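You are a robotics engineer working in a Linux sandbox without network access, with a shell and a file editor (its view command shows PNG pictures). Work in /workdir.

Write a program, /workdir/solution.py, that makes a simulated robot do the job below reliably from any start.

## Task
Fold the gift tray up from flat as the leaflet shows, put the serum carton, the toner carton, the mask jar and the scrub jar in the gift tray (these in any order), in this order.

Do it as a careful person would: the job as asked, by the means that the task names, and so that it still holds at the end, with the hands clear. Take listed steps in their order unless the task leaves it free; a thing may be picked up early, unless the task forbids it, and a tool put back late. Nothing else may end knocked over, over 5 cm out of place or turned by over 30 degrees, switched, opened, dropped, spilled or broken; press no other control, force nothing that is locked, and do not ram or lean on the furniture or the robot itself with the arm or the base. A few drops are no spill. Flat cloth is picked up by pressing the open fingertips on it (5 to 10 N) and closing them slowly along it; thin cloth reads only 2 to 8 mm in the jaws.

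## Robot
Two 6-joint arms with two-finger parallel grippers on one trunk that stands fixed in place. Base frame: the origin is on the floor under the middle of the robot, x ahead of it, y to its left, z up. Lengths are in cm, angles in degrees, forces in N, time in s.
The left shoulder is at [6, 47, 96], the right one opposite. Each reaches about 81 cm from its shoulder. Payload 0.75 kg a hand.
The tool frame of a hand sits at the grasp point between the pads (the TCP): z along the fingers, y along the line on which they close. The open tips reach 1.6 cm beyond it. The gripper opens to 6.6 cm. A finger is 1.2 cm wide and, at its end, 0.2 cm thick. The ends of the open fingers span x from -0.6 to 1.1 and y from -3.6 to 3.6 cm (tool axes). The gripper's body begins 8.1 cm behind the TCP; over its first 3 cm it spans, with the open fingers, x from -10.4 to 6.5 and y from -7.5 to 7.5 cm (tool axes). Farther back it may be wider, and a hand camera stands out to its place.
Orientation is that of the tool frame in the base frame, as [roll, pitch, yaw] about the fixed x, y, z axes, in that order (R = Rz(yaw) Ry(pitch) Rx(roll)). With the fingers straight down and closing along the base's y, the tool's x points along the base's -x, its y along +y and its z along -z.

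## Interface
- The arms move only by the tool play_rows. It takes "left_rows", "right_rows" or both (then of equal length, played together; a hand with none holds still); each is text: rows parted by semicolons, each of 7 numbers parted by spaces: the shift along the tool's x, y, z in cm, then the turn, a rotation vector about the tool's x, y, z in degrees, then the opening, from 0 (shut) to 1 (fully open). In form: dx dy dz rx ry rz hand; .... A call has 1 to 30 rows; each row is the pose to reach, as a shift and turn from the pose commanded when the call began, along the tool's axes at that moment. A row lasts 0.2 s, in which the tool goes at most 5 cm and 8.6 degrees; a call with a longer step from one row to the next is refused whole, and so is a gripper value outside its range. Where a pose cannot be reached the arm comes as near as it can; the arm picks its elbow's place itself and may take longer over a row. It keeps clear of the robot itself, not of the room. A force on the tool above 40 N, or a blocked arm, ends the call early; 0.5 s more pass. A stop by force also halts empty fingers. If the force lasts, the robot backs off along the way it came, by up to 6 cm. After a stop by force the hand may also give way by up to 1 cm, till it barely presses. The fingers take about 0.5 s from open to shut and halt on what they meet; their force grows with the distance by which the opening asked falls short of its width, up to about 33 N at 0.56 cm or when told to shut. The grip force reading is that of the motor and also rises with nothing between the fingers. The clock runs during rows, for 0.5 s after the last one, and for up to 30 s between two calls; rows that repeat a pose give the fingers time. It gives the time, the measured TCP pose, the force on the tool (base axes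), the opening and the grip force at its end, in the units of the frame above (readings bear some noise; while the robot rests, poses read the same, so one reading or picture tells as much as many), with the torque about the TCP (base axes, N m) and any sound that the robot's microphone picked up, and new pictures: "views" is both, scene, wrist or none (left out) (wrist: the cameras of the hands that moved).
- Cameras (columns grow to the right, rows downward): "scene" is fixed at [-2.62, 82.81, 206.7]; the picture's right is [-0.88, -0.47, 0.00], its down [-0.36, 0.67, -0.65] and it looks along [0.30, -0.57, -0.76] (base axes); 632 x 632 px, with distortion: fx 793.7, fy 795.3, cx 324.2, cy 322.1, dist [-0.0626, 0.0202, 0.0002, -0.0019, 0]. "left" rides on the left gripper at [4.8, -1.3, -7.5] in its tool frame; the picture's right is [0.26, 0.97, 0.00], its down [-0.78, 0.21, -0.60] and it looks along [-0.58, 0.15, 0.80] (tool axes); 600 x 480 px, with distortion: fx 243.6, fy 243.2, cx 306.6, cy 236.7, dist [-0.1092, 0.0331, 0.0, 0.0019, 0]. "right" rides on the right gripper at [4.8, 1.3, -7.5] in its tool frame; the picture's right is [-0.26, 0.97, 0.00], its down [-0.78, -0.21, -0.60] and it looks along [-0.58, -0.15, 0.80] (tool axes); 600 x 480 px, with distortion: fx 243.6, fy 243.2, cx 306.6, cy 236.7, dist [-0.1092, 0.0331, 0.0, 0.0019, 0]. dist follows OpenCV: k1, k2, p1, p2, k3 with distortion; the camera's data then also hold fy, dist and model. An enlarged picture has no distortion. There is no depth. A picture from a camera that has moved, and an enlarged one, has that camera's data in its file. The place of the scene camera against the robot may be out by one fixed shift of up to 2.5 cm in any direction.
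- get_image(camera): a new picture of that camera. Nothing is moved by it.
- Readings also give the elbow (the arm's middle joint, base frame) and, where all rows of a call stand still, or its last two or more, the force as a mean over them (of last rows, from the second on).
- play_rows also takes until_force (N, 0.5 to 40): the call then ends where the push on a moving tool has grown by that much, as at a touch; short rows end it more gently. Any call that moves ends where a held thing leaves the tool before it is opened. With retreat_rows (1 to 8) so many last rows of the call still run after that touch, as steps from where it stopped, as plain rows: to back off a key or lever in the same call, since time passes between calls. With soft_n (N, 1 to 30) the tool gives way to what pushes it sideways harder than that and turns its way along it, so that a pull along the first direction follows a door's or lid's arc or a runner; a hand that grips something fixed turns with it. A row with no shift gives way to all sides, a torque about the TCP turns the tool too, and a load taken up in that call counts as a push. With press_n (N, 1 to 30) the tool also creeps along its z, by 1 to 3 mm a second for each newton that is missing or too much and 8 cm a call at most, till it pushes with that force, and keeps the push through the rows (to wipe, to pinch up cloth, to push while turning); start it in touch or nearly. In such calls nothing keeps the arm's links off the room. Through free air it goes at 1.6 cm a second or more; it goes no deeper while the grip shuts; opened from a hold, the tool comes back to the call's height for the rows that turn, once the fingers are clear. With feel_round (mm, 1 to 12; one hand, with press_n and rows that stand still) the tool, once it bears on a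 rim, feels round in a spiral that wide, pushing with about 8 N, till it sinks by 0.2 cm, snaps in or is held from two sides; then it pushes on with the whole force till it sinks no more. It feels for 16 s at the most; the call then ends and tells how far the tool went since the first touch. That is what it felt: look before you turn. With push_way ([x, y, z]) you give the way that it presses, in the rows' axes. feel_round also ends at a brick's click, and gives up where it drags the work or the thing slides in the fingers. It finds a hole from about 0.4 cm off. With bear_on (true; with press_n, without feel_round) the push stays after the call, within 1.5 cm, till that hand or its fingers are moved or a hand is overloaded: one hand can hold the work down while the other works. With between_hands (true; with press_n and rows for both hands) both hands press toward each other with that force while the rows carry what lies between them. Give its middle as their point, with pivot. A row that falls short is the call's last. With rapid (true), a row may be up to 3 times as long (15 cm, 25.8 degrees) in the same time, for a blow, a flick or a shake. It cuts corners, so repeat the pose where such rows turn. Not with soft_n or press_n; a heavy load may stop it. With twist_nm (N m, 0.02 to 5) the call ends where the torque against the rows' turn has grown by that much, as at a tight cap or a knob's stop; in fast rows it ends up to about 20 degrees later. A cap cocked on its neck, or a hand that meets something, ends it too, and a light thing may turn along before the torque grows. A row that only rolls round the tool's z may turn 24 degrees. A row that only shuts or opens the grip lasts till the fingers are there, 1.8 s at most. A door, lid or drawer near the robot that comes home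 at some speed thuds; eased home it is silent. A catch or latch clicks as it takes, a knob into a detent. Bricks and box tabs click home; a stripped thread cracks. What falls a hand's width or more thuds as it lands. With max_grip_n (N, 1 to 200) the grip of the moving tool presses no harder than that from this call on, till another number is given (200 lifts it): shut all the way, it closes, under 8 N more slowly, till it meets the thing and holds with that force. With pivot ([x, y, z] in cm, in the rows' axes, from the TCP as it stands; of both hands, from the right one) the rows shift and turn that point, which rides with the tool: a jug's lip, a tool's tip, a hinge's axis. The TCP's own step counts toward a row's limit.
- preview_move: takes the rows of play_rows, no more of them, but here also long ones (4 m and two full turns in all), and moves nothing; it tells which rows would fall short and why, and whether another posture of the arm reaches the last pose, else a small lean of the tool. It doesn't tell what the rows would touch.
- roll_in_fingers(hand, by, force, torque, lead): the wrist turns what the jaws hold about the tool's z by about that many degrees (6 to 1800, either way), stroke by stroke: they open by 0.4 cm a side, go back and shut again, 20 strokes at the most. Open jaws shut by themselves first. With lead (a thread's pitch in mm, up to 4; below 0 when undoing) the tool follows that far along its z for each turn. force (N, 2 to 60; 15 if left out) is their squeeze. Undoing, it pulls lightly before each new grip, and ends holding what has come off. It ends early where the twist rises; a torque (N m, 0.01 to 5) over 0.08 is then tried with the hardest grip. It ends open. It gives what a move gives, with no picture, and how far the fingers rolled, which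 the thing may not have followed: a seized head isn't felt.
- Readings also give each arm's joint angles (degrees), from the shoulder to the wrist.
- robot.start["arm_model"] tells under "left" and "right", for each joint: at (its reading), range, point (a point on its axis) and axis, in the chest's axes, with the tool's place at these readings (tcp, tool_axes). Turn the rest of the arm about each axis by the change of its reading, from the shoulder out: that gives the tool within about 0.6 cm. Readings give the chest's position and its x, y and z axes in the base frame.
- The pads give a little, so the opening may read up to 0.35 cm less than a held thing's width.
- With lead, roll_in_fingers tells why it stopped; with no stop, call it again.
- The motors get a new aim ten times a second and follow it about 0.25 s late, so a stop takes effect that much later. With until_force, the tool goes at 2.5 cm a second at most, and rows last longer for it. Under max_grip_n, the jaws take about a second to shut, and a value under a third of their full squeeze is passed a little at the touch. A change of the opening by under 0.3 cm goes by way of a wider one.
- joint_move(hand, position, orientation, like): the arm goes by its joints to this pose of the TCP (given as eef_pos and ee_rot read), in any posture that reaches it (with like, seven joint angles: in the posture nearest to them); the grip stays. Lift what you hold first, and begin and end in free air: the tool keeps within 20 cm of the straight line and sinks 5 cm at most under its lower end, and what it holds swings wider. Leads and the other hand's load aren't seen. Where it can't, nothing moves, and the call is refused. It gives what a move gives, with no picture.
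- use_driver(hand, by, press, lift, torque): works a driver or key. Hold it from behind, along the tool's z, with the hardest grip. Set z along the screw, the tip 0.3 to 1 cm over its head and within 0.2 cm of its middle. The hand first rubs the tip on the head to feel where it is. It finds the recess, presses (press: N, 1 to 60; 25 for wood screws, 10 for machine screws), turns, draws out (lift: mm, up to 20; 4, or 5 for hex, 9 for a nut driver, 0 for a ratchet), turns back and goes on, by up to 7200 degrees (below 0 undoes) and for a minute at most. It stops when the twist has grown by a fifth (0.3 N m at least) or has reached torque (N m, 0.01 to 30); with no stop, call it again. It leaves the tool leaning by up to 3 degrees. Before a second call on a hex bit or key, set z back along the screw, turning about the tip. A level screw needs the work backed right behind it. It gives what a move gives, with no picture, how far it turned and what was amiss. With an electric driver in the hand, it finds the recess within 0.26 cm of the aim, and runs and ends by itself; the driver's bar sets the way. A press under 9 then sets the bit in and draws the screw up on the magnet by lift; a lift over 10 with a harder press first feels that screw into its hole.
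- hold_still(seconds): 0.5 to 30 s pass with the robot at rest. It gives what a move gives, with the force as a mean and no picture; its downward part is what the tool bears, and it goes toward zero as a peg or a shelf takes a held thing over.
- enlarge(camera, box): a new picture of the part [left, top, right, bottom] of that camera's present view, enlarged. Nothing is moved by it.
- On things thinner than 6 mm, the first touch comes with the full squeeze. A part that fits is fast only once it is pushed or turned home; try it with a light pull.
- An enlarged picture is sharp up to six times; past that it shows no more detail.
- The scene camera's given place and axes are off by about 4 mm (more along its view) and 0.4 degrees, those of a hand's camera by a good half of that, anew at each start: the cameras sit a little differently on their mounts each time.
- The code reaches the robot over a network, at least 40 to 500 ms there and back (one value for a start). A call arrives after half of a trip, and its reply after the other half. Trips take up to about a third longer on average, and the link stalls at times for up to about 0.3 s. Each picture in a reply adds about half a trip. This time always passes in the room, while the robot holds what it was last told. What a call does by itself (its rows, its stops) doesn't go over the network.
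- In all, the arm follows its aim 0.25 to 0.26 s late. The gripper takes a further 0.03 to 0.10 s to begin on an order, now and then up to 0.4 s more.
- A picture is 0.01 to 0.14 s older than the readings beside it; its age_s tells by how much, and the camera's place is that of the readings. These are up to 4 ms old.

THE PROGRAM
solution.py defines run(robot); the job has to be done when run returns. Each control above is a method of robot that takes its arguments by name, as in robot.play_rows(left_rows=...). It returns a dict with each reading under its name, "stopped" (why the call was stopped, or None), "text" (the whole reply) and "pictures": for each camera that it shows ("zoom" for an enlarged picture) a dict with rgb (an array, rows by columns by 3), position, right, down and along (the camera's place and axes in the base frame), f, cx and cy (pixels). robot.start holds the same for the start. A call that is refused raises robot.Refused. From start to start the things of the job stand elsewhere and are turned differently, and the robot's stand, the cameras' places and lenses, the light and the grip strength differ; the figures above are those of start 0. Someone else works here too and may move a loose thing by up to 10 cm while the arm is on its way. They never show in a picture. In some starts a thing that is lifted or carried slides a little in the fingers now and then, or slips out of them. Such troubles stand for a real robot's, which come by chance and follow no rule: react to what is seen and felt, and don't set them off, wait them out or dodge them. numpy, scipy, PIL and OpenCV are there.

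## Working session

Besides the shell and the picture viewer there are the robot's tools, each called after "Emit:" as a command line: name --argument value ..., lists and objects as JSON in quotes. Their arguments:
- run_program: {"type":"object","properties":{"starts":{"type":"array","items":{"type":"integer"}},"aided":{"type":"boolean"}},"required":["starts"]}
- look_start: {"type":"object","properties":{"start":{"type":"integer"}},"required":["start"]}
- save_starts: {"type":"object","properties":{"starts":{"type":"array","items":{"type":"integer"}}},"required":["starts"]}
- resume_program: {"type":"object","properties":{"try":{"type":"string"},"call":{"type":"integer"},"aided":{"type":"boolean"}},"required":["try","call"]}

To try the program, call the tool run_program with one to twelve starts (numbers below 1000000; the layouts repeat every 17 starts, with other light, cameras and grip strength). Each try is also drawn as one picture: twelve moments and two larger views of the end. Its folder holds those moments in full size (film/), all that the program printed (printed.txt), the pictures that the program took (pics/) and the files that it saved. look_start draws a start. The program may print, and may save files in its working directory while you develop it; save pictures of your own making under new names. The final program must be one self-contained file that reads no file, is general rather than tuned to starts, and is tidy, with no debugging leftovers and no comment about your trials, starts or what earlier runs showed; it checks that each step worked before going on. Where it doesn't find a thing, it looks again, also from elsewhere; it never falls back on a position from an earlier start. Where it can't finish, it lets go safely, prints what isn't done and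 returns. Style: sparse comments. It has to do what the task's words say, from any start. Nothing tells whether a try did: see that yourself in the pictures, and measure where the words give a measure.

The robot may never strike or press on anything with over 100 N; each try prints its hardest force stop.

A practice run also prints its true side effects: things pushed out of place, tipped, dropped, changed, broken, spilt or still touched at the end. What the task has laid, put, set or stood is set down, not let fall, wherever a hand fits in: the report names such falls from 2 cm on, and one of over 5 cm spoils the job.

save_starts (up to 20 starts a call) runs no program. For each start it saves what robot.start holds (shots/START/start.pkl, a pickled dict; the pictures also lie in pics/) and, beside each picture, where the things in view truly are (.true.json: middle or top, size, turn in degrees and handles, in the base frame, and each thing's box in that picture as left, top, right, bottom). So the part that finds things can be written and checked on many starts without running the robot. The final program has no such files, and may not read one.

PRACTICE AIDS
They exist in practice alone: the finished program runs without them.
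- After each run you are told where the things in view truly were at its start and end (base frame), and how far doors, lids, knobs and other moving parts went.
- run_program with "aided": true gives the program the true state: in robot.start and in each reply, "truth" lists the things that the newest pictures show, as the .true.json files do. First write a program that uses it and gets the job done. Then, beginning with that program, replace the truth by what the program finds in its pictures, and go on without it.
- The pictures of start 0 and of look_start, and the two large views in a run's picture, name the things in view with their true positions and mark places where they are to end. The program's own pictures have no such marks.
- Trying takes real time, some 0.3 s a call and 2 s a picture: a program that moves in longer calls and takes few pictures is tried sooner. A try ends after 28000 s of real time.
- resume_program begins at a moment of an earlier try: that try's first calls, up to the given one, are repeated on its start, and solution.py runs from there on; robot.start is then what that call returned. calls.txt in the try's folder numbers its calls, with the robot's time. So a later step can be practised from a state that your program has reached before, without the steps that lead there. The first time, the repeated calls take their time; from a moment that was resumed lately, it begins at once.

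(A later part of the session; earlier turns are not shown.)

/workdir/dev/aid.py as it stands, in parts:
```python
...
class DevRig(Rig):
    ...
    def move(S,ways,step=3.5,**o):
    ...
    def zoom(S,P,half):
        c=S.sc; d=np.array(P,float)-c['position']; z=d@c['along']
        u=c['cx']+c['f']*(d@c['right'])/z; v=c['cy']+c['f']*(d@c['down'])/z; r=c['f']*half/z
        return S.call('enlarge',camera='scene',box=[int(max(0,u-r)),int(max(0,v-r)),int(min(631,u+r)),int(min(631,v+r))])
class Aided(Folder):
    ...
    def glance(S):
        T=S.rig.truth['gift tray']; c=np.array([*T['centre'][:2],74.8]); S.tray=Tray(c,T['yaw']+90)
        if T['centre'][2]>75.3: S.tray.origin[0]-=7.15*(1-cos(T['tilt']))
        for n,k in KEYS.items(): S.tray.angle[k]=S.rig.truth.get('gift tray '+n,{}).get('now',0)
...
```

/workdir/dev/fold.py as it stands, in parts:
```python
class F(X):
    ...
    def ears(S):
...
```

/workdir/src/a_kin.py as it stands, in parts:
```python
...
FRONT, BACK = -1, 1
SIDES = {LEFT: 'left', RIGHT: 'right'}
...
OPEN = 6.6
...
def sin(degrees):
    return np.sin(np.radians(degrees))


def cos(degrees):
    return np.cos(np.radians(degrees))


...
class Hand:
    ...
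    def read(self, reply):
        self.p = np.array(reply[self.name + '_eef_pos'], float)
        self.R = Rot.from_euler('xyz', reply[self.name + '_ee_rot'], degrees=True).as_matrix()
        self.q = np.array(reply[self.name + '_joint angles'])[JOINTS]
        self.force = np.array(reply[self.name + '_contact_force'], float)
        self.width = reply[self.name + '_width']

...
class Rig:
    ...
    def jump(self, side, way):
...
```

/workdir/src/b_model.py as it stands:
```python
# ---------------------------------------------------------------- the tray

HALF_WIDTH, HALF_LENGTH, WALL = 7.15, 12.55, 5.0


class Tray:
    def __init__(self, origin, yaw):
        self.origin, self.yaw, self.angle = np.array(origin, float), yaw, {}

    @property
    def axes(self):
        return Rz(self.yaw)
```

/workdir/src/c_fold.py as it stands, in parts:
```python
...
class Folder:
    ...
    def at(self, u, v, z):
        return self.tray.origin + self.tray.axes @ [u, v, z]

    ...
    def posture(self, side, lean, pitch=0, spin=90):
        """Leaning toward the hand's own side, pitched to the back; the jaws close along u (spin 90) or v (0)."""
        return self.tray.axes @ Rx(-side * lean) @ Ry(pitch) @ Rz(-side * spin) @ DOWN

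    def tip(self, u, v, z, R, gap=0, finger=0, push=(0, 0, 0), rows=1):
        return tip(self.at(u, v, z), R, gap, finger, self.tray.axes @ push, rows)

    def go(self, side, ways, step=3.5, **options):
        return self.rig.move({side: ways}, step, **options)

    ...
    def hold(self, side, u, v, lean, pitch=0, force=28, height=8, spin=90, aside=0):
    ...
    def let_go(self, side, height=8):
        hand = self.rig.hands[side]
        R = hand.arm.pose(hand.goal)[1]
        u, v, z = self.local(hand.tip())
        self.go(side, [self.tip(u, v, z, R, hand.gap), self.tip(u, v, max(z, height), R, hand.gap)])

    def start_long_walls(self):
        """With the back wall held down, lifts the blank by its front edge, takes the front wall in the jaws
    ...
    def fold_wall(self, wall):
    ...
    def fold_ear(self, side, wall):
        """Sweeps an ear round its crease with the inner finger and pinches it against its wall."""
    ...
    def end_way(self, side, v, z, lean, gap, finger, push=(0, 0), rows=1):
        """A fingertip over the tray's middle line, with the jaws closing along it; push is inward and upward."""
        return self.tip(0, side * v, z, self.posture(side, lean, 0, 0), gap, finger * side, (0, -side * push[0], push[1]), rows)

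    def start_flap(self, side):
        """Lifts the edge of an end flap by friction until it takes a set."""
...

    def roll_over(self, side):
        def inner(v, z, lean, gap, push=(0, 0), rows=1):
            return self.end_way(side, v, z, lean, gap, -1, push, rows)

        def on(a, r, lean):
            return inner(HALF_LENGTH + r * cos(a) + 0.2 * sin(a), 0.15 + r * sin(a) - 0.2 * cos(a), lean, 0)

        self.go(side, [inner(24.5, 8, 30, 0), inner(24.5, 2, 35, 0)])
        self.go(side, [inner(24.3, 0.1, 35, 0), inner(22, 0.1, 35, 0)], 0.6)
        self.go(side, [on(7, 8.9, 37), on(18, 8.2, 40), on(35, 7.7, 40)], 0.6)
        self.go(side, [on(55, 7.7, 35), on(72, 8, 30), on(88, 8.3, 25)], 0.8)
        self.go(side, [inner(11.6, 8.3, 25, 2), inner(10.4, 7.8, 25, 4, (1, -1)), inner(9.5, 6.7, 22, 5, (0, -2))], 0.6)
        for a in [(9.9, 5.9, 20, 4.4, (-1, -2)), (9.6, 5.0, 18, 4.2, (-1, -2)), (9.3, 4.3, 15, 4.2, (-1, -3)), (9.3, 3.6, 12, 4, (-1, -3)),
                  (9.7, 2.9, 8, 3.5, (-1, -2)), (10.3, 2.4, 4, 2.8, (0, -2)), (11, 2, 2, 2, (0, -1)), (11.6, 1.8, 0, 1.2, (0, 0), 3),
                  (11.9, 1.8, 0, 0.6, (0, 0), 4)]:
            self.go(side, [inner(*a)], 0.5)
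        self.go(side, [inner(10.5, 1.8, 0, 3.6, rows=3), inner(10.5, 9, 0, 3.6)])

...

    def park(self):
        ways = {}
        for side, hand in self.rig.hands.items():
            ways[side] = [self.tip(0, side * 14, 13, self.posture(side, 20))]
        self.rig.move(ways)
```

```bash
cd /workdir; ls runs | tail -8; ls runs/043*; cat runs/043*/printed.txt | cut -c1-230; cat /tmp/lst2.py | head -40; cat dev/e22.py dev/e6.py
```

```text
036_start16
037_start16
038_start16
039_start7
040_start7
041_start7
042_start7
043_start7
calls.txt
film
film.png
pics
printed.txt
solution.py
[1] run l [ 0.5 12.8 14.4] e[-0.2  0.2  0.2] F[-0.  0. -3.] q5=56 bw=84 fw=82 lbe=92 lfe=92 rbe=79 T38.3,-0.4,-2
[2] run r [ -0.8 -15.4  14.3] e[-0.3 -0.2  0.2] F[-1. -0. -4.] q5=50 bw=84 fw=82 lbe=92 lfe=92 rbe=79 T38.3,-0.4,-2
[5] fold_end l [-0.  12.1 13. ] e[-0.   0.1 -0. ] F[-6.  5.  0.] q5=56 bw=84 fw=82 lbe=92 lfe=92 rbe=79 T38.3,-0.4,-2
[5] fold_end r [ -0.  -25.1  12.9][ -0.  -18.6  14. ] e[-0.  -0.  -0.1] F[ 4.  2. -1.] q5=56 bw=84 fw=82 lbe=92 lfe=92 rbe=79 T38.3,-0.4,-2
[6] hold l [0.1 1.9 2.6] e[ 0.1 -0.1  0.1] F[ 1. -2.  2.] q5=50 bw=84 fw=82 lbe=92 lfe=92 rbe=79 T38.3,-0.4,-2
[7] hold l [-0.1  2.4  0.1] e[-0.1  0.4 -0.2] F[-0.  1. 14.] q5=48 bw=84 fw=82 lbe=92 lfe=92 rbe=79 T38.3,-0.4,-2
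[8] hold l [-0.3  2.8  0.1] e[-0.2  0.4 -0.3] F[ 4. -9. 17.] q5=47 bw=84 fw=82 lbe=92 lfe=92 rbe=79 T38.3,-0.4,-2
[9] start_flap r [  0.1 -24.3   2.7][  0.1 -17.8   3.8] e[0.1 0.  0.2] F[1. 0. 2.] q5=38 bw=84 fw=82 lbe=92 lfe=92 rbe=79 T38.3,-0.4,-2
[10] start_flap r [ -0.  -24.3  -0. ][ -0.  -17.8   1.1] e[-0.  -0.   0.2] F[-0. -1. 11.] q5=35 bw=84 fw=82 lbe=91 lfe=92 rbe=79 T38.3,-0.4,-2
[11] start_flap r [ -0.2 -22.6  -0. ][  0.2 -16.1   1.3] e[0.  0.5 0.1] F[ -5. -14.   8.] q5=35 bw=84 fw=82 lbe=91 lfe=92 rbe=79 T38.3,-0.2,-2
[12] start_flap r [ -0.1 -22.1   1.9][  0.3 -15.6   3.2] e[ 0.1 -0.  -0.2] F[ -2. -13.  -2.] q5=38 bw=84 fw=82 lbe=91 lfe=92 rbe=79 T38.3,0.0,-2
[13] start_flap r [ -0.8 -18.9   4.4][ -0.7 -12.5   5.8] e[-0.7  1.2  0. ] F[-1. -1. -3.] q5=43 bw=84 fw=82 lbe=91 lfe=92 rbe=79 T38.3,0.0,-2
[14] start_flap r [  0.  -25.7   9.9][  0.  -19.2  11. ] e[ 0.  -0.2 -0.1] F[-2. -0. -4.] q5=50 bw=84 fw=82 lbe=91 lfe=92 rbe=79 T38.3,0.0,-2
[15] roll_over r [  0.1 -24.5   2. ] e[0.1 0.  0.1] F[1. 0. 1.] q5=36 bw=84 fw=82 lbe=91 lfe=92 rbe=79 T38.3,0.0,-2
[16] roll_over r [  0.1 -22.1   0.1] e[ 0.1 -0.1  0. ] F[-4. -2.  2.] q5=34 bw=84 fw=82 lbe=91 lfe=92 rbe=79 T38.3,0.1,-2
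[17] roll_over r [  0.  -19.    4.3] e[ 0.  -0.1 -0.1] F[-1.  0. -5.] q5=37 bw=84 fw=82 lbe=91 lfe=92 rbe=79 T38.3,0.1,-2
[18] roll_over r [ -0.2 -13.    8.4] e[-0.2  0.  -0.1] F[-4. -3.  0.] q5=39 bw=84 fw=82 lbe=91 lfe=92 rbe=79 T38.3,0.1,-2
[19] roll_over r [ -0.1 -14.4   4.5][-0.2 -9.8  6.3] e[-0.2 -0.3 -0.4] F[-4. -5.  2.] q5=38 bw=84 fw=82 lbe=91 lfe=92 rbe=79 T38.3,0.1,-2
[20] roll_over r [  0.  -14.7   4. ][ -0.  -10.5   5.4] e[-0.  -0.6 -0.4] F[-4. -4.  2.] q5=38 bw=84 fw=82 lbe=91 lfe=92 rbe=79 T38.3,0.1,-2
[21] roll_over r [  0.  -14.2   3.3][ -0.  -10.2   4.6] e[-0.  -0.6 -0.4] F[-4. -4.  1.] q5=39 bw=84 fw=82 lbe=91 lfe=92 rbe=79 T38.3,0.1,-2
[22] roll_over r [ -0.  -14.1   2.7][ -0.1 -10.    3.7] e[-0.1 -0.7 -0.6] F[-4. -5.  2.] q5=41 bw=84 fw=82 lbe=91 lfe=92 rbe=79 T38.3,0.1,-2
[23] roll_over r [ -0.  -14.    2.3][ -0.1 -10.1   3. ] e[-0.1 -0.7 -0.5] F[-4. -5.  1.] q5=43 bw=84 fw=82 lbe=91 lfe=92 rbe=79 T38.3,0.1,-2
[24] roll_over r [  0.  -13.8   2.1][  0.  -10.4   2.5] e[ 0.  -0.6 -0.4] F[-4. -4.  0.] q5=47 bw=84 fw=82 lbe=91 lfe=92 rbe=79 T38.3,0.1,-2
[25] roll_over r [ -0.2 -13.3   1.9][ -0.2 -10.5   2.1] e[-0.2 -0.2 -0.3] F[-4. -5.  1.] q5=50 bw=84 fw=82 lbe=91 lfe=92 rbe=79 T38.3,0.1,-2
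[26] roll_over r [ -0.1 -13.1   1.7][ -0.1 -11.1   1.8] e[-0.1 -0.1 -0.2] F[-4. -4.  2.] q5=52 bw=84 fw=82 lbe=91 lfe=92 rbe=79 T38.3,0.1,-2
[27] roll_over r [ -0.1 -12.9   1.7][ -0.1 -11.7   1.7] e[-0.1 -0.1 -0.1] F[-4. -6.  1.] q5=54 bw=84 fw=82 lbe=91 lfe=92 rbe=79 T38.3,0.1,-2
[28] roll_over r [ -0.2 -12.4   1.7][ -0.2 -11.8   1.7] e[-0.2  0.1 -0.1] F[-4. -4.  2.] q5=54 bw=84 fw=82 lbe=91 lfe=92 rbe=83 T38.3,0.1,-2
[29] roll_over r [ -0.  -14.1   9.1][ -0.  -10.5   9.1] e[-0.  -0.   0.1] F[-1. -0. -3.] q5=64 bw=84 fw=82 lbe=91 lfe=92 rbe=79 T38.3,0.1,-2
[30] let_go l [-0.3  2.9  8.9] e[-0.1 -0.  -0.1] F[-0.  0. -4.] q5=56 bw=84 fw=82 lbe=91 lfe=92 rbe=79 T38.3,0.1,-2
[31] fold_end r [  0.1 -12.   13.1] e[0.1 0.  0.1] F[ 6.  6. -1.] q5=54 bw=84 fw=82 lbe=91 lfe=92 rbe=79 T38.3,0.1,-2
[31] fold_end l [ 0.3 18.4 14.1][ 0.3 24.9 12.9] e[ 0.3 -0.1 -0.1] F[ 5. -3. -2.] q5=58 bw=84 fw=82 lbe=91 lfe=92 rbe=79 T38.3,0.1,-2
[32] hold r [-0.2 -2.1  2.6] e[-0.2 -0.1  0.1] F[0. 2. 2.] q5=48 bw=84 fw=82 lbe=91 lfe=92 rbe=79 T38.3,0.1,-2
[33] hold r [-0.2 -2.4  0.3] e[-0.2 -0.4  0. ] F[-1. -3. 16.] q5=46 bw=84 fw=82 lbe=91 lfe=92 rbe=79 T38.3,0.1,-2
[34] hold r [-0.3 -2.7  0.3] e[-0.2 -0.2 -0.1] F[ 7. 14. 16.] q5=45 bw=84 fw=82 lbe=91 lfe=92 rbe=79 T38.3,0.1,-2
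[35] start_flap l [ 0.1 17.6  3.6][ 0.1 24.1  2.5] e[ 0.1 -0.2 -0. ] F[ 1. -1.  2.] q5=41 bw=84 fw=82 lbe=91 lfe=92 rbe=79 T38.3,0.1,-2
[36] start_flap l [-0.1 17.7  1.1][-0.1 24.2 -0. ] e[-0.1 -0.1  0.2] F[-2.  2. 13.] q5=37 bw=84 fw=82 lbe=91 lfe=92 rbe=79 T38.3,0.1,-2
[37] start_flap l [ 0.2 16.4  1.3][-0.1 22.9 -0. ] e[ 0.  -0.2  0.1] F[-3. 14.  4.] q5=38 bw=84 fw=82 lbe=91 lfe=92 rbe=79 T38.2,-0.2,-2
[38] start_flap l [ 0.3 15.9  3.2][-0.1 22.3  1.8] e[ 0.1  0.  -0.3] F[-1. 14. -2.] q5=41 bw=84 fw=82 lbe=91 lfe=92 liw=11 lwt=11 rbe=79 T38.2,-0.4,-2
[39] start_flap l [-0.2 13.3  5.7][-0.4 19.7  4.3] e[-0.3 -0.7 -0. ] F[-0.  4. -2.] q5=45 bw=84 fw=82 lbe=91 lfe=92 liw=14 low=14 lwt=30 rbe=79 T38.2,-0.4,-2
[40] start_flap l [-0.1 19.  11. ][-0.1 25.5  9.9] e[-0.1 -0.  -0.1] F[ 1.  1. -2.] q5=52 bw=84 fw=82 lbe=91 lfe=92 lwt=11 rbe=79 T38.2,-0.4,-2
[41] roll_over l [-0.  24.5  2.1] e[-0.  -0.   0.1] F[ 2. -1.  2.] q5=40 bw=84 fw=82 lbe=91 lfe=92 lwt=11 rbe=79 T38.2,-0.4,-2
[42] roll_over l [ 0.1 23.  -0.2] e[ 0.1  1.  -0.3] F[-9. 10.  5.] q5=37 bw=84 fw=82 lbe=91 lfe=92 lwt=9 rbe=79 T38.2,-0.4,-2
[43] roll_over l [ 0.4 19.5  4.4] e[ 0.4  0.5 -0. ] F[-1.  4. -2.] q5=41 bw=84 fw=82 lbe=91 lfe=92 liw=13 low=6 lwt=49 rbe=79 T38.3,-0.6,-3
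[44] roll_over l [ 0.3 13.4  8.5] e[0.3 0.4 0. ] F[-4.  6.  2.] q5=42 bw=84 fw=82 lbe=91 lfe=92 liw=8 low=63 lwt=41 rbe=79 T38.3,-0.6,-3
[45] roll_over l [0.2 9.6 6.9][ 0.2 14.3  5. ] e[0.2 0.1 0.2] F[-4.  3.  4.] q5=41 bw=84 fw=82 lbe=91 lfe=92 liw=11 low=82 lwt=61 rbe=79 T38.3,-0.6,-3
[46] roll_over l [ 0.2 10.5  5.8][ 0.3 14.6  4.3] e[ 0.3  0.6 -0.1] F[-3.  4.  4.] q5=41 bw=84 fw=82 lbe=91 lfe=92 liw=11 low=67 lwt=88 rbe=79 T38.3,-0.6,-3
[47] roll_over l [0.2 9.9 5.1][ 0.3 14.   3.9] e[0.2 0.3 0.2] F[-5.  4.  6.] q5=42 bw=86 fw=86 lbe=92 lfe=96 liw=11 low=72 lwt=95 rbe=79 T38.3,-0.6,-3
[48] roll_over l [0.3 9.6 4.9][ 0.3 13.7  3.9] e[0.3 0.3 0.7] F[-7.  8. 14.] q5=44 bw=87 fw=87 lbe=105 lfe=107 liw=17 low=75 lwt=91 rbe=79 T38.3,-0.7,-3
[49] roll_over l [0.3 9.  4.5][ 0.4 13.   3.6] e[ 0.3 -0.3  0.9] F[-4.  4. 14.] q5=46 bw=91 fw=92 lbe=116 lfe=119 liw=18 low=83 lwt=91 rbe=79 T38.3,-0.7,-3
[50] roll_over l [0.3 9.  4.5][ 0.4 12.8  3.9] e[ 0.3 -0.5  1.6] F[-8.  6. 19.] q5=49 bw=91 fw=92 lbe=116 lfe=119 liw=18 low=83 lwt=91 rbe=79 T38.3,-0.7,-3
[51] roll_over l [0.4 9.  4.5][ 0.4 12.8  4.1] e[ 0.3 -0.7  2. ] F[-10.  10.  24.] q5=52 bw=92 fw=92 lbe=116 lfe=118 liw=20 low=83 lwt=89 rbe=79 T38.3,-0.7,-3
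[52] roll_over l [0.4 8.9 4.5][ 0.4 12.8  4.2] e[ 0.3 -1.1  2.4] F[-11.  10.  24.] q5=54 bw=92 fw=92 lbe=116 lfe=118 liw=22 low=83 lwt=88 rbe=79 T38.3,-0.7,-3
[53] roll_over l [0.4 8.9 4.5][ 0.4 12.8  4.3] e[ 0.3 -1.3  2.6] F[-9. 10. 26.] q5=55 bw=92 fw=92 lbe=116 lfe=118 liw=24 low=84 lwt=86 rbe=79 T38.3,-0.7,-3
[54] roll_over l [0.5 9.5 4.3][ 0.5 12.2  4.1] e[ 0.4 -1.3  2.4] F[-5.  5. 23.] q5=56 bw=92 fw=92 lbe=102 lfe=111 liw=96 low=91 lwt=27 rbe=79 T38.3,-0.7,-3
[55] roll_over l [-0.2 10.4  8.8][-0.2 14.   8.9] e[-0.2 -0.1 -0.1] F[ 0.  0. -3.] q5=65 bw=92 fw=92 lbe=92 lfe=92 liw=52 low=51 lwt=51 rbe=79 T38.3,-0.7,-3
[56] let_go r [-0.1 -3.   9. ] e[-0.  0. -0.] F[-0. -1. -2.] q5=55 bw=92 fw=92 lbe=92 lfe=92 liw=52 low=51 lwt=51 rbe=79 T38.3,-0.7,-3
[57] park l [ 0.1 14.  13. ] e[0.1 0.  0. ] F[ 5. -4. -0.] q5=52 bw=92 fw=92 lbe=92 lfe=92 liw=52 low=51 lwt=51 rbe=79 T38.3,-0.7,-3
[57] park r [ -0. -14.  13.] e[-0. -0.  0.] F[ 5.  4. -2.] q5=49 bw=92 fw=92 lbe=92 lfe=92 liw=52 low=51 lwt=51 rbe=79 T38.3,-0.7,-3
import json,pickle,numpy as np
for i in range(17):
    T={}
    for c in ['left','right','scene']:
        for t in json.load(open(f'shots/{i}/pics/000_{c}.true.json'))['things']: T[t['name']]=t
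    d=pickle.load(open(f'shots/{i}/start.pkl','rb'))
    c=np.array(T['gift tray']['centre']); a=np.radians(T['gift tray']['yaw']+90)
    s=f"{i:2d} T {c[0]:.1f} {c[1]:5.1f} {T['gift tray']['yaw']+90:+.0f} cam {np.round(d['pictures']['scene']['position']).astype(int)}"
    for n in ['serum carton','mask jar','toner carton','scrub jar']:
        if n not in T: s+=f' | {n[:3]} ?'; continue
        e=np.array(T[n]['centre'])-c
        s+=f" | {n[:3]} {e[0]*np.cos(a)+e[1]*np.sin(a):5.1f} {-e[0]*np.sin(a)+e[1]*np.cos(a):5.1f} z{T[n]['centre'][2]:.1f}"+(f" {T[n]['yaw']%180:3.0f}" if 'cart' in n else '')
    print(s)
def run(robot):
    S=Aided(robot)
    for s in SIDES: S.rig.jump(s,S.tip(0,s*14,14,S.posture(s,20)))
    S.start_long_walls()
    for w in (FRONT,BACK):
        S.park(); S.glance(); S.fold_wall(w)
    for s in (-1,1):
        S.park(); S.glance(); S.fold_ears(s)
    for s in (-1,1):
        S.glance(); S.fold_end(s)
    S.park(); S.rig.zoom(S.at(0,0,3),25)
def run(robot):
    g=Rig(robot)
    def frame():
        T=g.truth['gift tray']; return np.array([*T['centre'][:2],74.8]),Rz(T['yaw']+90)
    c,Y=frame()
    W=lambda u,v,z: c+Y@np.array([u,v,z])
    RR=Y@Rx(20)@Ry(-15)@Rz(90)@DOWN; RL=Y@Rx(-20)@Ry(-15)@Rz(-90)@DOWN
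    g.jump('left',W(8,24,14),RL); g.jump('right',W(8,-24,14),RR)
    def both(u,z,**k): g.move(left=[at(W(u,21,z),RL)],right=[at(W(u,-21,z),RR)],**k)
    both(8.2,2); both(8.2,0,step=0.6,tag='down'); both(-1.0,0,step=1,tag='pull'); both(0,5)
    c,Y=frame()
    RB=Y@Rx(-15)@Ry(-40)@Rz(-90)@DOWN
    B=lambda u,z,R=RB: at(W(u,9,z),R,0,0)
    RH=Y@Rx(35)@Rz(90)@DOWN
    g.move(right=[at(W(0,-12,6),RH),at(W(0,-8,2),RH)],left=[at(W(0,18,8),RL),B(-13.5,3)]); g.move(left=[B(-13.5,-0.9)],step=0.6,tag='low')
    g.move(left=[B(-11,-0.9)],step=0.5,tag='under')
    for z in (0.3,1,1.5):
        g.move(left=[B(-11,z)],step=0.5,tag='up'); print(g.truth['gift tray front wall'])
    g.zoom(W(-8,0,1),16)
    g.move(left=[B(-11,0.3)],step=0.5,tag='up')
    g.move(right=[at(W(0,-8,-0.3),RH)],step=0.6,tag='press')
    for a in (30,45,60,75,90,105,120,135,150,165):
        b=np.radians(a)
        h=min(2.8,4*np.sin(b))
        g.move(left=[B(-7.15-h/np.tan(b)-0.3,h)],step=1); s=g.ang()
        if a%45==0: g.zoom(W(-8,0,1),16)
        g.move(left=[B(-11.0,0.3)],step=1); print(a,s,'|',g.ang())
    robot.hold_still(seconds=10); g.move(left=[B(-11.3,0.6)],tag='later')
    robot.hold_still(seconds=30); g.move(left=[B(-11.3,0.6)],tag='later')
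```

View /workdir/start0/pics/000_scene.png

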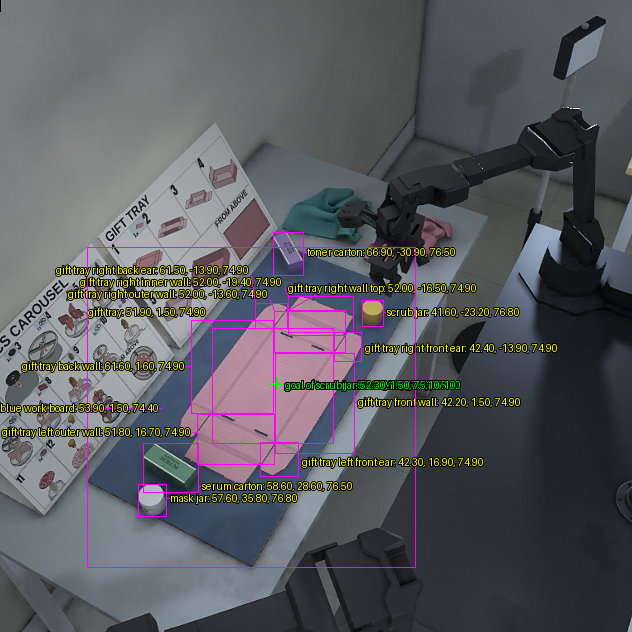

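```bash
cd /workdir; python - <<'E'
s=open('src/c_fold.py').read()
a=s.index('    def roll_over'); b=s.index('    def park')
new='''    def square_wall(self, side, wall):
        """Nudges a long wall upright."""
        R = self.posture(side, 20, wall * 15)

        def way(u, z, force=0):
            return self.tip(wall * u, side * 8, z, R, push=(-wall * force, 0, 0))

        self.go(side, [way(10.5, 8), way(10.5, 3.8)])
        self.go(side, [way(7.4, 3.8, 2), way(7.4, 3.8, 2)], 0.7)
        self.go(side, [way(10, 3.8), way(10, 9)], 2)

    def raise_flap(self, side):
        """Carries the flap's edge up on the pad of the outer finger and bends the flap over the ears."""
        def way(v, z, lean=30, push=(0, 0)):
            return self.end_way(side, v, z, lean, OPEN, 1, push)

        def on(a):
            r = np.interp(a, [0, 10, 25, 50], [reach, reach - 0.5, min(reach - 0.6, 8.8), min(reach - 0.6, 8.3)])
            squeeze = np.interp(a, [0, 30, 50], [3, 2, 0])
            return way(HALF_LENGTH + r * cos(a) + 0.2 * sin(a), 0.15 + r * sin(a), 30,
                       (squeeze * cos(a) + 1.5 * sin(a), 1.5 * cos(a) - squeeze * sin(a)))

        v, z = self.tray.flap_edge(side)
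        reach = v - z * np.tan(np.radians(30)) - HALF_LENGTH
        self.go(side, [way(max(v, 22) + 1.2, 12), way(max(v, 22) + 1.2, 2)])
        self.go(side, [way(max(v, 22) + 1.2, 0.1), way(HALF_LENGTH + reach, 0.1, 30, (3, 0))], 0.7)
        self.go(side, [on(a) for a in range(3, 31, 3)], 0.6)
        self.go(side, [on(a) for a in range(35, 86, 5)], 0.8)
        self.go(side, [way(11.6, 8.3, 30, (2, 0)), way(10.4, 7.8, 28, (2, -1)), way(9.5, 6.7, 25, (1, -2)), way(9.2, 5.7, 25, (1, -2))], 0.6)
        self.go(side, [way(9.5, 6.7, 25), way(11, 8.3, 25), way(15, 9, 25), way(18, 12, 25)], 1.2)

    def roll_over(self, side):
        def inner(v, z, lean, gap, push=(0, 0), rows=1):
            return self.end_way(side, v, z, lean, gap, -1, push, rows)

        def straddle(b, r, lean, push, rows=1):
            v, z = 11.8 - r * cos(b) - 0.15 * sin(b), 5.3 - r * sin(b) + 0.15 * cos(b)
            return inner(v, z, lean, (12.7 - v) / cos(lean), push, rows)

        self.go(side, [inner(23, 13, 20, 0), inner(23, 7, 20, 0)])
        self.go(side, [inner(16, 7.8, 22, 0, (1, 0)), inner(12.9, 8.5, 22, 0, (2, 0))], 1)
        self.go(side, [inner(11.6, 8.3, 22, 2, (2, 0)), inner(10.2, 7.7, 22, 4, (2, -1)), inner(9.2, 6.6, 22, 4.6, (2, -2))], 0.6)
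        for a in [(0, 3.1, 22, (3, -3)), (15, 3.1, 18, (3, -3)), (30, 3.2, 14, (3, -3)), (45, 3.3, 10, (3, -3)), (60, 3.4, 6, (3, -2)),
                  (75, 3.5, 3, (3, -1)), (90, 3.6, 0, (3, 0), 3)]:
            self.go(side, [straddle(*a)], 0.4)
        self.go(side, [inner(12.25, 1.7, 0, 0, (2, 0), 4)])
        self.go(side, [inner(10.5, 1.8, 0, 3.6, rows=3), inner(10.5, 9, 0, 3.6)])

    def fold_end(self, side):
        self.rig.move({-side: [self.tip(0, -side * 12, 13, self.posture(-side, 15, 0, 0))], side: [self.tip(0, side * 14, 13, self.posture(side, 20))]})
        self.hold(-side, 0, -side * 2, 15, spin=0, height=9)
        self.glance()
        for wall in FRONT, BACK:
            self.square_wall(side, wall)
        self.go(side, [self.end_way(side, 25, 13, 10, OPEN, 1)])
        for attempt in range(3):
            self.start_flap(side)
            self.glance()
            if self.tray.flap_edge(side)[1] > 0.8:
                break
        self.raise_flap(side)
        self.glance()
        self.roll_over(side)
        self.let_go(-side, 9)

'''
open('src/c_fold.py','w').write(s[:a]+new+s[b:])
s=open('src/b_model.py').read()
s+='''
    def flap_edge(self, side):
        angles = np.cumsum([self.angle[part, side] for part in ('outer', 'top', 'inner')])
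        lengths = np.array([5.15, 0.63, 4.82])
        return HALF_LENGTH + lengths @ cos(angles), 0.15 + lengths @ sin(angles)


'''
open('src/b_model.py','w').write(s)
E
cat > dev/e25.py <<'E'
def run(robot):
    S=Aided(robot)
    for s in SIDES: S.rig.jump(s,S.tip(0,s*14,14,S.posture(s,20)))
    S.start_long_walls()
    for w in (FRONT,BACK):
        S.park(); S.glance(); S.fold_wall(w)
    for s in (-1,1):
        S.park()
        for w in (FRONT,BACK):
            S.glance(); S.fold_ear(s,w)
    S.park()
    for s in (-1,1):
        S.glance(); S.fold_end(s)
    S.park(); S.rig.zoom(S.at(0,0,3),25)
E
RES=7 ./mk2 dev/e25.py
```

```text
(no output)
```

Emit:
run_program --starts '[7]' --aided true

```text
start 7: the program crashed; ended at 356 s after 160 calls; force stops 0; side effects: gift tray is still touched; gift tray left side is still touched; gift tray left inner is still touched; picture: runs/044_start7/film.png
truly, at the start (base frame, cm): gift tray middle [38.6, -2.1, 74.9], turned -90.0 degrees; serum carton middle [33.0, 35.6, 76.3], turned 27.0 degrees; gift tray inside top [39.0, -2.1, 75.1], turned -90.0 degrees; toner carton middle [47.7, -38.5, 76.5], turned -43.0 degrees; mask jar middle [48.2, 32.8, 76.8], turned -82.0 degrees; scrub jar middle [52.5, -24.9, 76.8], turned -165.0 degrees; gift tray right outer wall middle [38.7, -17.2, 74.9], turned to 0.0 degrees (shut 90.0, open 0.0); gift tray right wall top middle [38.7, -20.1, 74.9], turned to -0.0 degrees (shut 90.0, open 0.0); gift tray right inner wall middle [38.8, -22.9, 74.9], turned to 0.0 degrees (shut 90.0, open 0.0); gift tray right front ear middle [29.1, -17.6, 74.9], turned to 0.0 degrees (shut 90.0, open 0.0); gift tray right back ear middle [48.3, -17.4, 74.9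], turned to 0.0 degrees (shut 90.0, open 0.0); gift tray left front ear middle [28.9, 13.3, 74.9], turned to 0.0 degrees (shut 90.0, open 0.0); gift tray left outer wall middle [38.5, 13.1, 74.9], turned to 0.0 degrees (shut 90.0, open 0.0); gift tray left wall top middle [38.4, 16.0, 74.9], turned to -0.0 degrees (shut 90.0, open 0.0); blue work board middle [40.6, -2.1, 74.4], turned -90.0 degrees; gift tray left inner wall middle [38.4, 18.8, 74.9], turned to -0.0 degrees (shut 90.0, open 0.0)
truly, at the end (base frame, cm): gift tray middle [38.6, -2.4, 74.9], turned -90.0 degrees; serum carton middle [32.9, 35.7, 76.3], turned 26.0 degrees; gift tray inside top [39.0, -2.4, 75.1], turned -90.0 degrees; toner carton middle [47.6, -38.8, 76.5], turned -41.0 degrees; scrub jar middle [52.4, -24.9, 76.8], turned -165.0 degrees; gift tray left wall top middle [38.6, 9.7, 80.1], turned to 86.2 degrees (shut 90.0, open 0.0); gift tray left inner wall middle [38.6, 7.4, 78.6], turned to 38.5 degrees (shut 90.0, open 0.0); gift tray left outer wall middle [38.6, 10.1, 77.5], turned to 90.5 degrees (shut 90.0, open 0.0); gift tray left back ear middle [42.5, 9.8, 77.3], turned to 90.0 degrees (shut 90.0, open 0.0); blue work board middle [40.5, -2.1, 74.4], turned -90.0 degrees; gift tray left front ear middle [34.6, 9.8, 77.4], turned to 90.0 degrees (shut 90.0, open 0.0); gift tray back wall middle [45.7, -2.4, 77.5], turned to 91.4 degrees (shut 90.0, open 0.0); gift tray front wall middle [31.5, -2.5, 77.5], turned to 90.2 degrees (shut 90.0, open 0.0); gift tray right front ear middle [34.7, -14.9, 77.4], turned to 87.1 degrees (shut 90.0, open 0.0); gift tray right back ear middle [42.6, -15.1, 77.3], turned to 82.5 degrees (shut 90.0, open 0.0); gift tray right outer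 wall middle [38.7, -17.6, 75.0], turned to 0.3 degrees (shut 90.0, open 0.0)
truly, parts that move: gift tray right outer wall turns from 90 (shut) to 0 (open) degrees: 0 at the start, 0 to 2.5 on the way, 0.3 at the end; gift tray right wall top turns from 90 (shut) to 0 (open) degrees: -0 at the start, -0.4 to 10.6 on the way, -0 at the end; gift tray right inner wall turns from 90 (shut) to 0 (open) degrees: 0 at the start, -0.3 to 10.9 on the way, 0 at the end; gift tray right front ear turns from 90 (shut) to 0 (open) degrees: 0 at the start, -78.7 to 161 on the way, 87.1 at the end; gift tray right back ear turns from 90 (shut) to 0 (open) degrees: 0 at the start, -78.9 to 160.4 on the way, 82.5 at the end; gift tray left front ear turns from 90 (shut) to 0 (open) degrees: 0 at the start, -78.7 to 161.1 on the way, 90 at the end; gift tray left outer wall turns from 90 (shut) to 0 (open) degrees: 0 at the start, 0 to 90.5 on the way, 90.5 at the end; gift tray left wall top turns from 90 (shut) to 0 (open) degrees: -0 at the start, -0.1 to 86.2 on the way, 86.2 at the end
 fw=90 lbe=90 lfe=90 liw=16 low=90 lwt=64 rbe=82 rfe=87 T38.6,-2.4,0
[153] raise_flap l [ 0.  12.  14.7][ 0.1 18.  12. ] e[ 0.1  0.  -0. ] F[ 5. -4. -1.] q5=48 bw=92 fw=90 lbe=89 lfe=90 liw=6 low=46 lwt=30 rbe=82 rfe=87 T38.6,-2.4,0
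[154] roll_over l [ 0.1 23.   7.2] e[0.1 0.  0.2] F[ 1. -1.  2.] q5=41 bw=92 fw=90 lbe=89 lfe=90 liw=6 low=46 lwt=30 rbe=82 rfe=87 T38.6,-2.4,0
[155] roll_over l [-0.2 12.5  8.7] e[-0.2 -0.4  0.2] F[-4.  6.  1.] q5=43 bw=92 fw=90 lbe=89 lfe=89 liw=6 low=74 lwt=34 rbe=82 rfe=87 T38.6,-2.4,0
[156] roll_over l [-0.1  8.7  6.9][-0.1 12.9  5.2] e[-0.1 -0.5  0.3] F[-4.  4.  4.] q5=40 bw=92 fw=90 lbe=90 lfe=89 liw=13 low=86 lwt=60 rbe=82 rfe=87 T38.6,-2.4,0
[157] roll_over l [-0.1  8.5  5.8][-0.1 12.6  4.1] e[-0.1 -0.1  0.3] F[-6.  9.  8.] q5=40 bw=92 fw=90 lbe=90 lfe=90 liw=16 low=90 lwt=66 rbe=82 rfe=87 T38.6,-2.4,0
[158] roll_over l [0.1 8.6 5. ][ 0.  12.6  3.6] e[ 0.1 -0.1  0.3] F[-6. 11.  9.] q5=42 bw=92 fw=90 lbe=90 lfe=90 liw=28 low=90 lwt=69 rbe=82 rfe=87 T38.6,-2.4,0
[159] roll_over l [0.1 8.8 4.2][ 0.1 12.6  3.2] e[ 0.1 -0.1  0.4] F[-6. 10.  8.] q5=45 bw=92 fw=90 lbe=90 lfe=90 liw=40 low=90 lwt=71 rbe=82 rfe=87 T38.6,-2.4,0
   >> stopped in row 2 (left hand): the held thing left the tool; the commanded pose is now the measured one
[160] roll_over l [0.2 9.1 3.4][ 0.1 12.6  2.7] e[ 0.  0. -0.] F[ 2. -3.  0.] q5=48 bw=91 fw=90 lbe=90 lfe=90 liw=38 low=90 lwt=86 rbe=82 rfe=87 T38.6,-2.4,0
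Traceback (most recent call last):
  File "solution.py", line 591, in run
    S.glance(); S.fold_end(s)
                ~~~~~~~~~~^^^
  File "solution.py", line 521, in fold_end
    self.roll_over(side)
    ~~~~~~~~~~~~~~^^^^^^
  File "solution.py", line 503, in roll_over
    self.go(side, [straddle(*a)], 0.4)
    ~~~~~~~^^^^^^^^^^^^^^^^^^^^^^^^^^^
  File "solution.py", line 285, in go
    return self.rig.move({side: ways}, step, **options)
           ~~~~~~~~~~~~~^^^^^^^^^^^^^^^^^^^^^^^^^^^^^^^
  File "solution.py", line 556, in move
    try: return Rig.move(S,ways,step,**o)
                ~~~~~~~~^^^^^^^^^^^^^^^^^
  File "solution.py", line 245, in move
    raise Trouble(reply['stopped'] or 'out of reach')
<run_path>.Trouble: stopped in row 2 (left hand): the held thing left the tool; the commanded pose is now the measured one
```

```bash
cd /workdir; grep -v "^ " runs/044_start7/printed.txt | cut -c1-210 | awk 'NR>0' | grep -E "plow|fold_wall|crease|square|flap|park" | sed -e 's/ q5=[0-9]*//' | tail -75
```

```text
[18] park l [ 0.2 14.1 13.1] e[0.2 0.1 0.1] F[-5.  4.  0.] bw=22 fw=43 T38.8,-2.8,0
[18] park r [  0.  -13.9  13.1] e[0.1 0.1 0.1] F[ 5.  4. -1.] bw=22 fw=43 T38.8,-2.8,0
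[22] crease l [-12.8   6.    2.1] e[ 0.  -0.   0.1] F[ 2. -0.  2.] bw=22 fw=43 T38.8,-2.8,0
[24] crease l [-3.3  6.1  1.6] e[ 0.   0.  -0.4] F[-9. -8. 18.] bw=22 fw=161 lfe=-79 rfe=-79 T38.9,-2.9,0
[25] crease l [-9.1  6.   7.9] e[-0.  -0.1 -0.1] F[ 0. -0. -4.] bw=22 fw=94 lfe=-44 rfe=-44 T38.9,-2.9,0
[27] park l [ 0.1 14.2 13.1] e[0.1 0.2 0.1] F[-5.  4. -1.] bw=22 fw=94 lfe=-44 rfe=-44 T38.9,-2.9,0
[27] park r [  0.  -14.   13.1] e[0.  0.  0.1] F[ 5.  4. -1.] bw=22 fw=94 lfe=-44 rfe=-44 T38.9,-2.9,0
[31] fold_wall r [12.4 -6.4  2. ][ 6.1 -6.9  3.7] e[-0.3 -0.4 -0.5] F[-10.  -5.   1.] bw=22 fw=94 lfe=-44 rfe=-44 T38.9,-2.8,0
[32] fold_wall r [10.6 -5.6  1. ][ 4.3 -6.2  2.8] e[-0.8  0.4  0.3] F[14.  5. -3.] bw=36 fw=94 lfe=-44 rfe=-44 T38.8,-2.8,0
[33] fold_wall r [ 5.7 -6.   3.4][-0.6 -6.6  5.1] e[-0.1 -0.   0. ] F[14.  6. -4.] bw=108 fw=94 lfe=-44 rfe=-44 T38.6,-2.8,-1
[34] fold_wall r [11.8 -6.2  6.8][ 5.4 -6.8  8.4] e[-0.  -0.2 -0.2] F[-1.  1. -3.] bw=53 fw=94 lfe=-44 rfe=-44 T38.6,-2.8,-1
[35] crease r [12.8 -6.3  1.9] e[-0.1 -0.3 -0.1] F[2. 2. 1.] bw=53 fw=94 lfe=-44 rfe=-44 T38.6,-2.8,-1
[37] crease r [ 2.3 -6.1  1.5] e[-1.1  0.1 -0.5] F[17. 12. 21.] bw=162 fw=94 lbe=-79 lfe=-44 rbe=-79 rfe=-44 T38.5,-2.8,-1
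[38] crease r [ 8.8 -6.   7.9] e[-0.2  0.  -0.1] F[-1. -0. -3.] bw=95 fw=94 lbe=-79 lfe=-44 rbe=-44 rfe=-44 T38.5,-2.8,-1
[40] park l [ 0.1 14.2 12.9] e[ 0.2  0.2 -0.1] F[ 5. -4. -2.] bw=95 fw=94 lbe=-44 lfe=-44 rbe=-44 rfe=-44 T38.5,-2.8,-1
[40] park r [  0.1 -13.9  12.8] e[ 0.1  0.1 -0.2] F[ 6.  3. -2.] bw=95 fw=94 lbe=-44 lfe=-44 rbe=-44 rfe=-44 T38.5,-2.8,-1
[61] park l [ 0.  13.9 13. ] e[ 0.  -0.1 -0. ] F[ 5. -6. -2.] bw=85 fw=83 lbe=-39 lfe=-42 rbe=86 rfe=87 T38.8,-2.0,0
[61] park r [  0.1 -13.9  13. ] e[0.1 0.1 0. ] F[ 4.  4. -1.] bw=85 fw=83 lbe=-39 lfe=-42 rbe=86 rfe=87 T38.8,-2.0,0
[82] park l [ 0.1 13.8 13.3] e[ 0.1 -0.2  0.3] F[ 4. -6. -0.] bw=83 fw=82 lbe=89 lfe=86 rbe=85 rfe=87 T38.9,-2.6,0
[82] park r [  0.2 -14.   13.1] e[ 0.2 -0.   0.1] F[ 5.  4. -1.] bw=83 fw=82 lbe=89 lfe=86 rbe=85 rfe=87 T38.9,-2.6,0
[87] square_wall r [-10.5  -7.9   3.8] e[-0.   0.1 -0. ] F[2. 1. 2.] bw=83 fw=82 lbe=89 lfe=86 rbe=85 rfe=87 T38.8,-2.5,0
[88] square_wall r [-7.8 -8.1  3.9] e[-0.4 -0.   0.1] F[-13. -11.   9.] bw=83 fw=92 lbe=89 lfe=86 rbe=85 rfe=87 T38.8,-2.5,0
[89] square_wall r [-10.2  -7.9   8.8] e[-0.2  0.1 -0.2] F[-1. -0. -4.] bw=83 fw=92 lbe=89 lfe=86 rbe=85 rfe=87 T38.9,-2.5,0
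[90] square_wall r [10.6 -8.3  3.6] e[ 0.1 -0.3 -0.2] F[1. 1. 2.] bw=83 fw=92 lbe=89 lfe=86 rbe=85 rfe=87 T38.8,-2.5,0
[91] square_wall r [ 7.3 -7.8  3.7] e[-0.1  0.2 -0.1] F[14.  8. -4.] bw=92 fw=92 lbe=89 lfe=86 rbe=85 rfe=87 T38.8,-2.5,0
[92] square_wall r [10.  -8.2  8.9] e[ 0.  -0.2 -0.1] F[-1. -1. -3.] bw=92 fw=92 lbe=89 lfe=86 rbe=85 rfe=87 T38.8,-2.4,0
[94] start_flap r [  0.  -24.2   2.5][  0.1 -17.7   3.6] e[ 0.1  0.1 -0. ] F[1. 1. 2.] bw=92 fw=92 lbe=89 lfe=86 rbe=85 rfe=87 T38.8,-2.4,0
[95] start_flap r [ -0.2 -24.4  -0. ][ -0.2 -17.9   1.1] e[-0.2 -0.1  0.2] F[-4. -2. 13.] bw=92 fw=92 lbe=89 lfe=86 rbe=85 rfe=87 T38.8,-2.4,0
[96] start_flap r [ -0.2 -22.6  -0. ][  0.1 -16.2   1.3] e[-0.1  0.4  0.1] F[ -3. -12.   8.] bw=92 fw=92 lbe=89 lfe=86 rbe=85 rfe=87 T38.8,-2.3,0
[97] start_flap r [ -1.1 -19.6   2.3][ -0.9 -13.2   3.8] e[-1.   2.4  0.3] F[-0. -0. -4.] bw=92 fw=92 lbe=88 lfe=86 rbe=85 rfe=87 T38.8,-2.1,0
[98] start_flap r [ -0.8 -18.8   4.4][ -0.7 -12.4   5.7] e[-0.7  1.3 -0. ] F[-2. -1. -4.] bw=92 fw=92 lbe=88 lfe=86 rbe=85 rfe=87 T38.8,-2.1,0
[99] start_flap r [ -0.1 -25.5   9.8][ -0.1 -19.1  11. ] e[-0.1 -0.1 -0.2] F[-0. -1. -4.] bw=92 fw=92 lbe=88 lfe=86 rbe=85 rfe=87 T38.8,-2.0,0
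[100] start_flap r [ -0.1 -24.4   2.6][ -0.1 -17.9   3.7] e[-0.1 -0.1  0.1] F[2. 0. 2.] bw=92 fw=92 lbe=88 lfe=86 rbe=85 rfe=87 T38.8,-2.0,0
[101] start_flap r [ -0.1 -24.4  -0. ][ -0.2 -17.9   1.1] e[-0.1 -0.1  0.2] F[-1. -2. 13.] bw=92 fw=92 lbe=88 lfe=86 rbe=85 rfe=87 T38.8,-2.0,0
[102] start_flap r [ -0.2 -22.9  -0. ][  0.2 -16.4   1.3] e[-0.   0.2  0.1] F[ -6. -15.   9.] bw=92 fw=92 lbe=88 lfe=86 rbe=85 rfe=87 T38.8,-2.0,0
[103] start_flap r [ -0.2 -22.5   1.9][  0.3 -16.    3.2] e[ 0.  -0.2 -0.2] F[ -2. -15.  -2.] bw=92 fw=92 lbe=88 lfe=86 rbe=85 rfe=87 riw=11 rwt=11 T38.8,-2.0,0
[104] start_flap r [ -0.8 -19.    4.4][ -0.6 -12.6   5.8] e[-0.7  1.3 -0. ] F[-0. -1. -4.] bw=92 fw=92 lbe=88 lfe=86 rbe=85 rfe=87 T38.8,-1.9,0
[105] start_flap r [ -0.1 -25.5   9.9][ -0.1 -19.   11. ] e[-0.1  0.  -0.2] F[-1.  0. -4.] bw=92 fw=92 lbe=88 lfe=86 rbe=85 rfe=87 T38.8,-1.9,0
[106] start_flap r [  0.  -24.2   2.5][  0.  -17.8   3.7] e[0.  0.1 0. ] F[2. 1. 2.] bw=92 fw=92 lbe=88 lfe=86 rbe=85 rfe=87 T38.8,-1.9,0
[107] start_flap r [ -0.1 -24.3  -0. ][ -0.1 -17.8   1.1] e[-0.1  0.   0.2] F[-2. -2. 14.] bw=92 fw=92 lbe=88 lfe=86 rbe=85 rfe=87 T38.8,-1.9,0
[108] start_flap r [ -0.1 -22.9  -0. ][  0.2 -16.4   1.3] e[0.1 0.2 0.1] F[ -3. -16.   8.] bw=92 fw=92 lbe=88 lfe=86 rbe=85 rfe=87 T38.8,-1.9,0
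[109] start_flap r [ -1.1 -19.7   2.3][ -0.9 -13.4   3.7] e[-1.   2.5  0.2] F[-1. -1. -3.] bw=92 fw=92 lbe=88 lfe=86 rbe=85 rfe=87 T38.8,-1.9,0
[110] start_flap r [ -0.7 -19.1   4.4][ -0.6 -12.7   5.8] e[-0.6  1.3  0. ] F[-1. -2. -2.] bw=92 fw=92 lbe=88 lfe=86 rbe=85 rfe=87 T38.8,-1.9,0
[111] start_flap r [ -0.  -25.4   9.9][ -0.  -19.   11.1] e[-0.   0.  -0.1] F[-1. -1. -4.] bw=92 fw=92 lbe=88 lfe=86 rbe=85 rfe=87 T38.8,-1.9,0
[112] raise_flap r [  0.  -24.4   1.9][  0.  -18.7   5.1] e[ 0.  -0.1 -0.1] F[1. 0. 2.] bw=92 fw=92 lbe=88 lfe=86 rbe=85 rfe=87 T38.8,-1.9,0
[113] raise_flap r [ -0.  -22.9   0.2][  0.1 -17.3   3.5] e[0.1 0.1 0.1] F[-3. -3.  1.] bw=92 fw=92 lbe=88 lfe=86 rbe=85 rfe=87 T38.8,-1.9,0
[114] raise_flap r [ -0.2 -19.4   4.7][ -0.1 -13.8   8.1] e[-0.2  0.7  0.2] F[-1. -1. -4.] bw=92 fw=92 lbe=88 lfe=86 rbe=85 rfe=87 T38.8,-1.9,0
[115] raise_flap r [ -0.3 -12.9   8.4][-0.2 -7.3 11.7] e[-0.2  0.5 -0. ] F[-4. -4.  1.] bw=92 fw=92 lbe=88 lfe=86 rbe=85 rfe=87 T38.8,-1.9,0
[116] raise_flap r [-0.3 -9.1  5.4][-0.3 -3.2  8.2] e[-0.3  0.1 -0.3] F[-5. -5.  1.] bw=92 fw=92 lbe=88 lfe=86 rbe=85 rfe=87 T38.8,-1.9,0
[117] raise_flap r [ -0. -18.  12.][ -0.  -12.   14.8] e[-0. -0. -0.] F[ 4.  4. -0.] bw=92 fw=92 lbe=88 lfe=86 rbe=85 rfe=87 T38.8,-1.9,0
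[135] square_wall l [-10.7   8.    3.9] e[-0.2  0.   0.1] F[ 1. -1.  1.] bw=92 fw=92 lbe=88 lfe=86 rbe=82 rfe=88 T38.8,-1.9,0
[136] square_wall l [-7.7  8.2  3.9] e[-0.2  0.2  0.1] F[-10.  10.   6.] bw=92 fw=92 lbe=88 lfe=86 rbe=82 rfe=88 T38.8,-1.9,0
[137] square_wall l [-10.2   7.9   8.9] e[-0.2 -0.1 -0.1] F[-1.  0. -4.] bw=92 fw=92 lbe=88 lfe=86 rbe=82 rfe=88 T38.8,-1.9,0
[138] square_wall l [10.6  8.3  3.6] e[ 0.1  0.3 -0.2] F[-4.  3.  2.] bw=92 fw=92 lbe=88 lfe=86 rbe=82 rfe=88 T38.8,-1.9,0
[139] square_wall l [7.  7.7 3.9] e[-0.3 -0.3  0.1] F[15. -9. -3.] bw=92 fw=92 lbe=88 lfe=86 rbe=82 rfe=87 T38.7,-2.0,0
[140] square_wall l [10.1  8.2  8.9] e[ 0.1  0.2 -0.1] F[ 1.  1. -3.] bw=92 fw=92 lbe=88 lfe=86 rbe=82 rfe=87 T38.7,-2.0,0
[142] start_flap l [-0.1 17.9  3.8][-0.2 24.3  2.7] e[-0.1  0.   0.2] F[ 1. -1.  2.] bw=92 fw=92 lbe=88 lfe=86 rbe=82 rfe=87 T38.7,-2.0,0
[143] start_flap l [-0.2 17.9  1.1][-0.2 24.3 -0. ] e[-0.2  0.1  0.2] F[-2.  1. 12.] bw=92 fw=92 lbe=88 lfe=86 rbe=82 rfe=87 T38.7,-2.0,0
[144] start_flap l [ 0.2 16.4  1.3][-0.2 22.9 -0. ] e[ 0.  -0.2  0.1] F[-6. 16.  7.] bw=92 fw=92 lbe=88 lfe=86 rbe=82 rfe=87 T38.7,-2.1,0
[145] start_flap l [ 0.3 15.8  3.4][-0.2 22.3  2. ] e[ 0.1 -0.  -0.1] F[-1. 12. -2.] bw=92 fw=92 lbe=88 lfe=86 liw=11 lwt=11 rbe=82 rfe=87 T38.6,-2.3,0
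[146] start_flap l [ 0.1 13.6  6. ][-0.1 20.   4.7] e[ 0.  -0.3  0.3] F[-2.  8.  2.] bw=92 fw=92 lbe=88 lfe=86 liw=18 lwt=43 rbe=82 rfe=87 T38.6,-2.3,0
[147] start_flap l [-0.1 19.1 11.2][-0.1 25.6 10. ] e[-0.1  0.1  0. ] F[ 0. -0. -4.] bw=92 fw=92 lbe=88 lfe=86 liw=5 lwt=18 rbe=82 rfe=87 T38.6,-2.4,0
[148] raise_flap l [ 0.1 18.3  5.5][ 0.1 23.9  2.2] e[0.1 0.  0.2] F[ 1. -1.  2.] bw=92 fw=92 lbe=88 lfe=86 liw=5 lwt=18 rbe=82 rfe=87 T38.6,-2.4,0
[149] raise_flap l [-0.1 15.1  3.7][-0.2 20.7  0.4] e[-0.2 -0.6  0.3] F[-4.  5.  2.] bw=92 fw=92 lbe=88 lfe=86 liw=7 low=3 lwt=22 rbe=82 rfe=87 T38.6,-2.4,0
[150] raise_flap l [-0.2 13.6  7.6][-0.4 19.2  4.2] e[-0.3 -0.5 -0. ] F[-1.  2. -6.] bw=92 fw=91 lbe=88 lfe=86 liw=9 low=21 lwt=28 rbe=82 rfe=87 T38.6,-2.4,0
[151] raise_flap l [ 0.   7.6 11.8][-0.1 13.3  8.4] e[-0.  -0.1  0.1] F[-4.  6.  0.] bw=92 fw=90 lbe=89 lfe=89 liw=9 low=71 lwt=28 rbe=82 rfe=87 T38.6,-2.4,0
[152] raise_flap l [-0.   2.9  8.9][-0.   8.8  6. ] e[-0.  -0.4  0.3] F[-4.  4.  4.] bw=92 fw=90 lbe=90 lfe=90 liw=16 low=90 lwt=64 rbe=82 rfe=87 T38.6,-2.4,0
[153] raise_flap l [ 0.  12.  14.7][ 0.1 18.  12. ] e[ 0.1  0.  -0. ] F[ 5. -4. -1.] bw=92 fw=90 lbe=89 lfe=90 liw=6 low=46 lwt=30 rbe=82 rfe=87 T38.6,-2.4,0
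```

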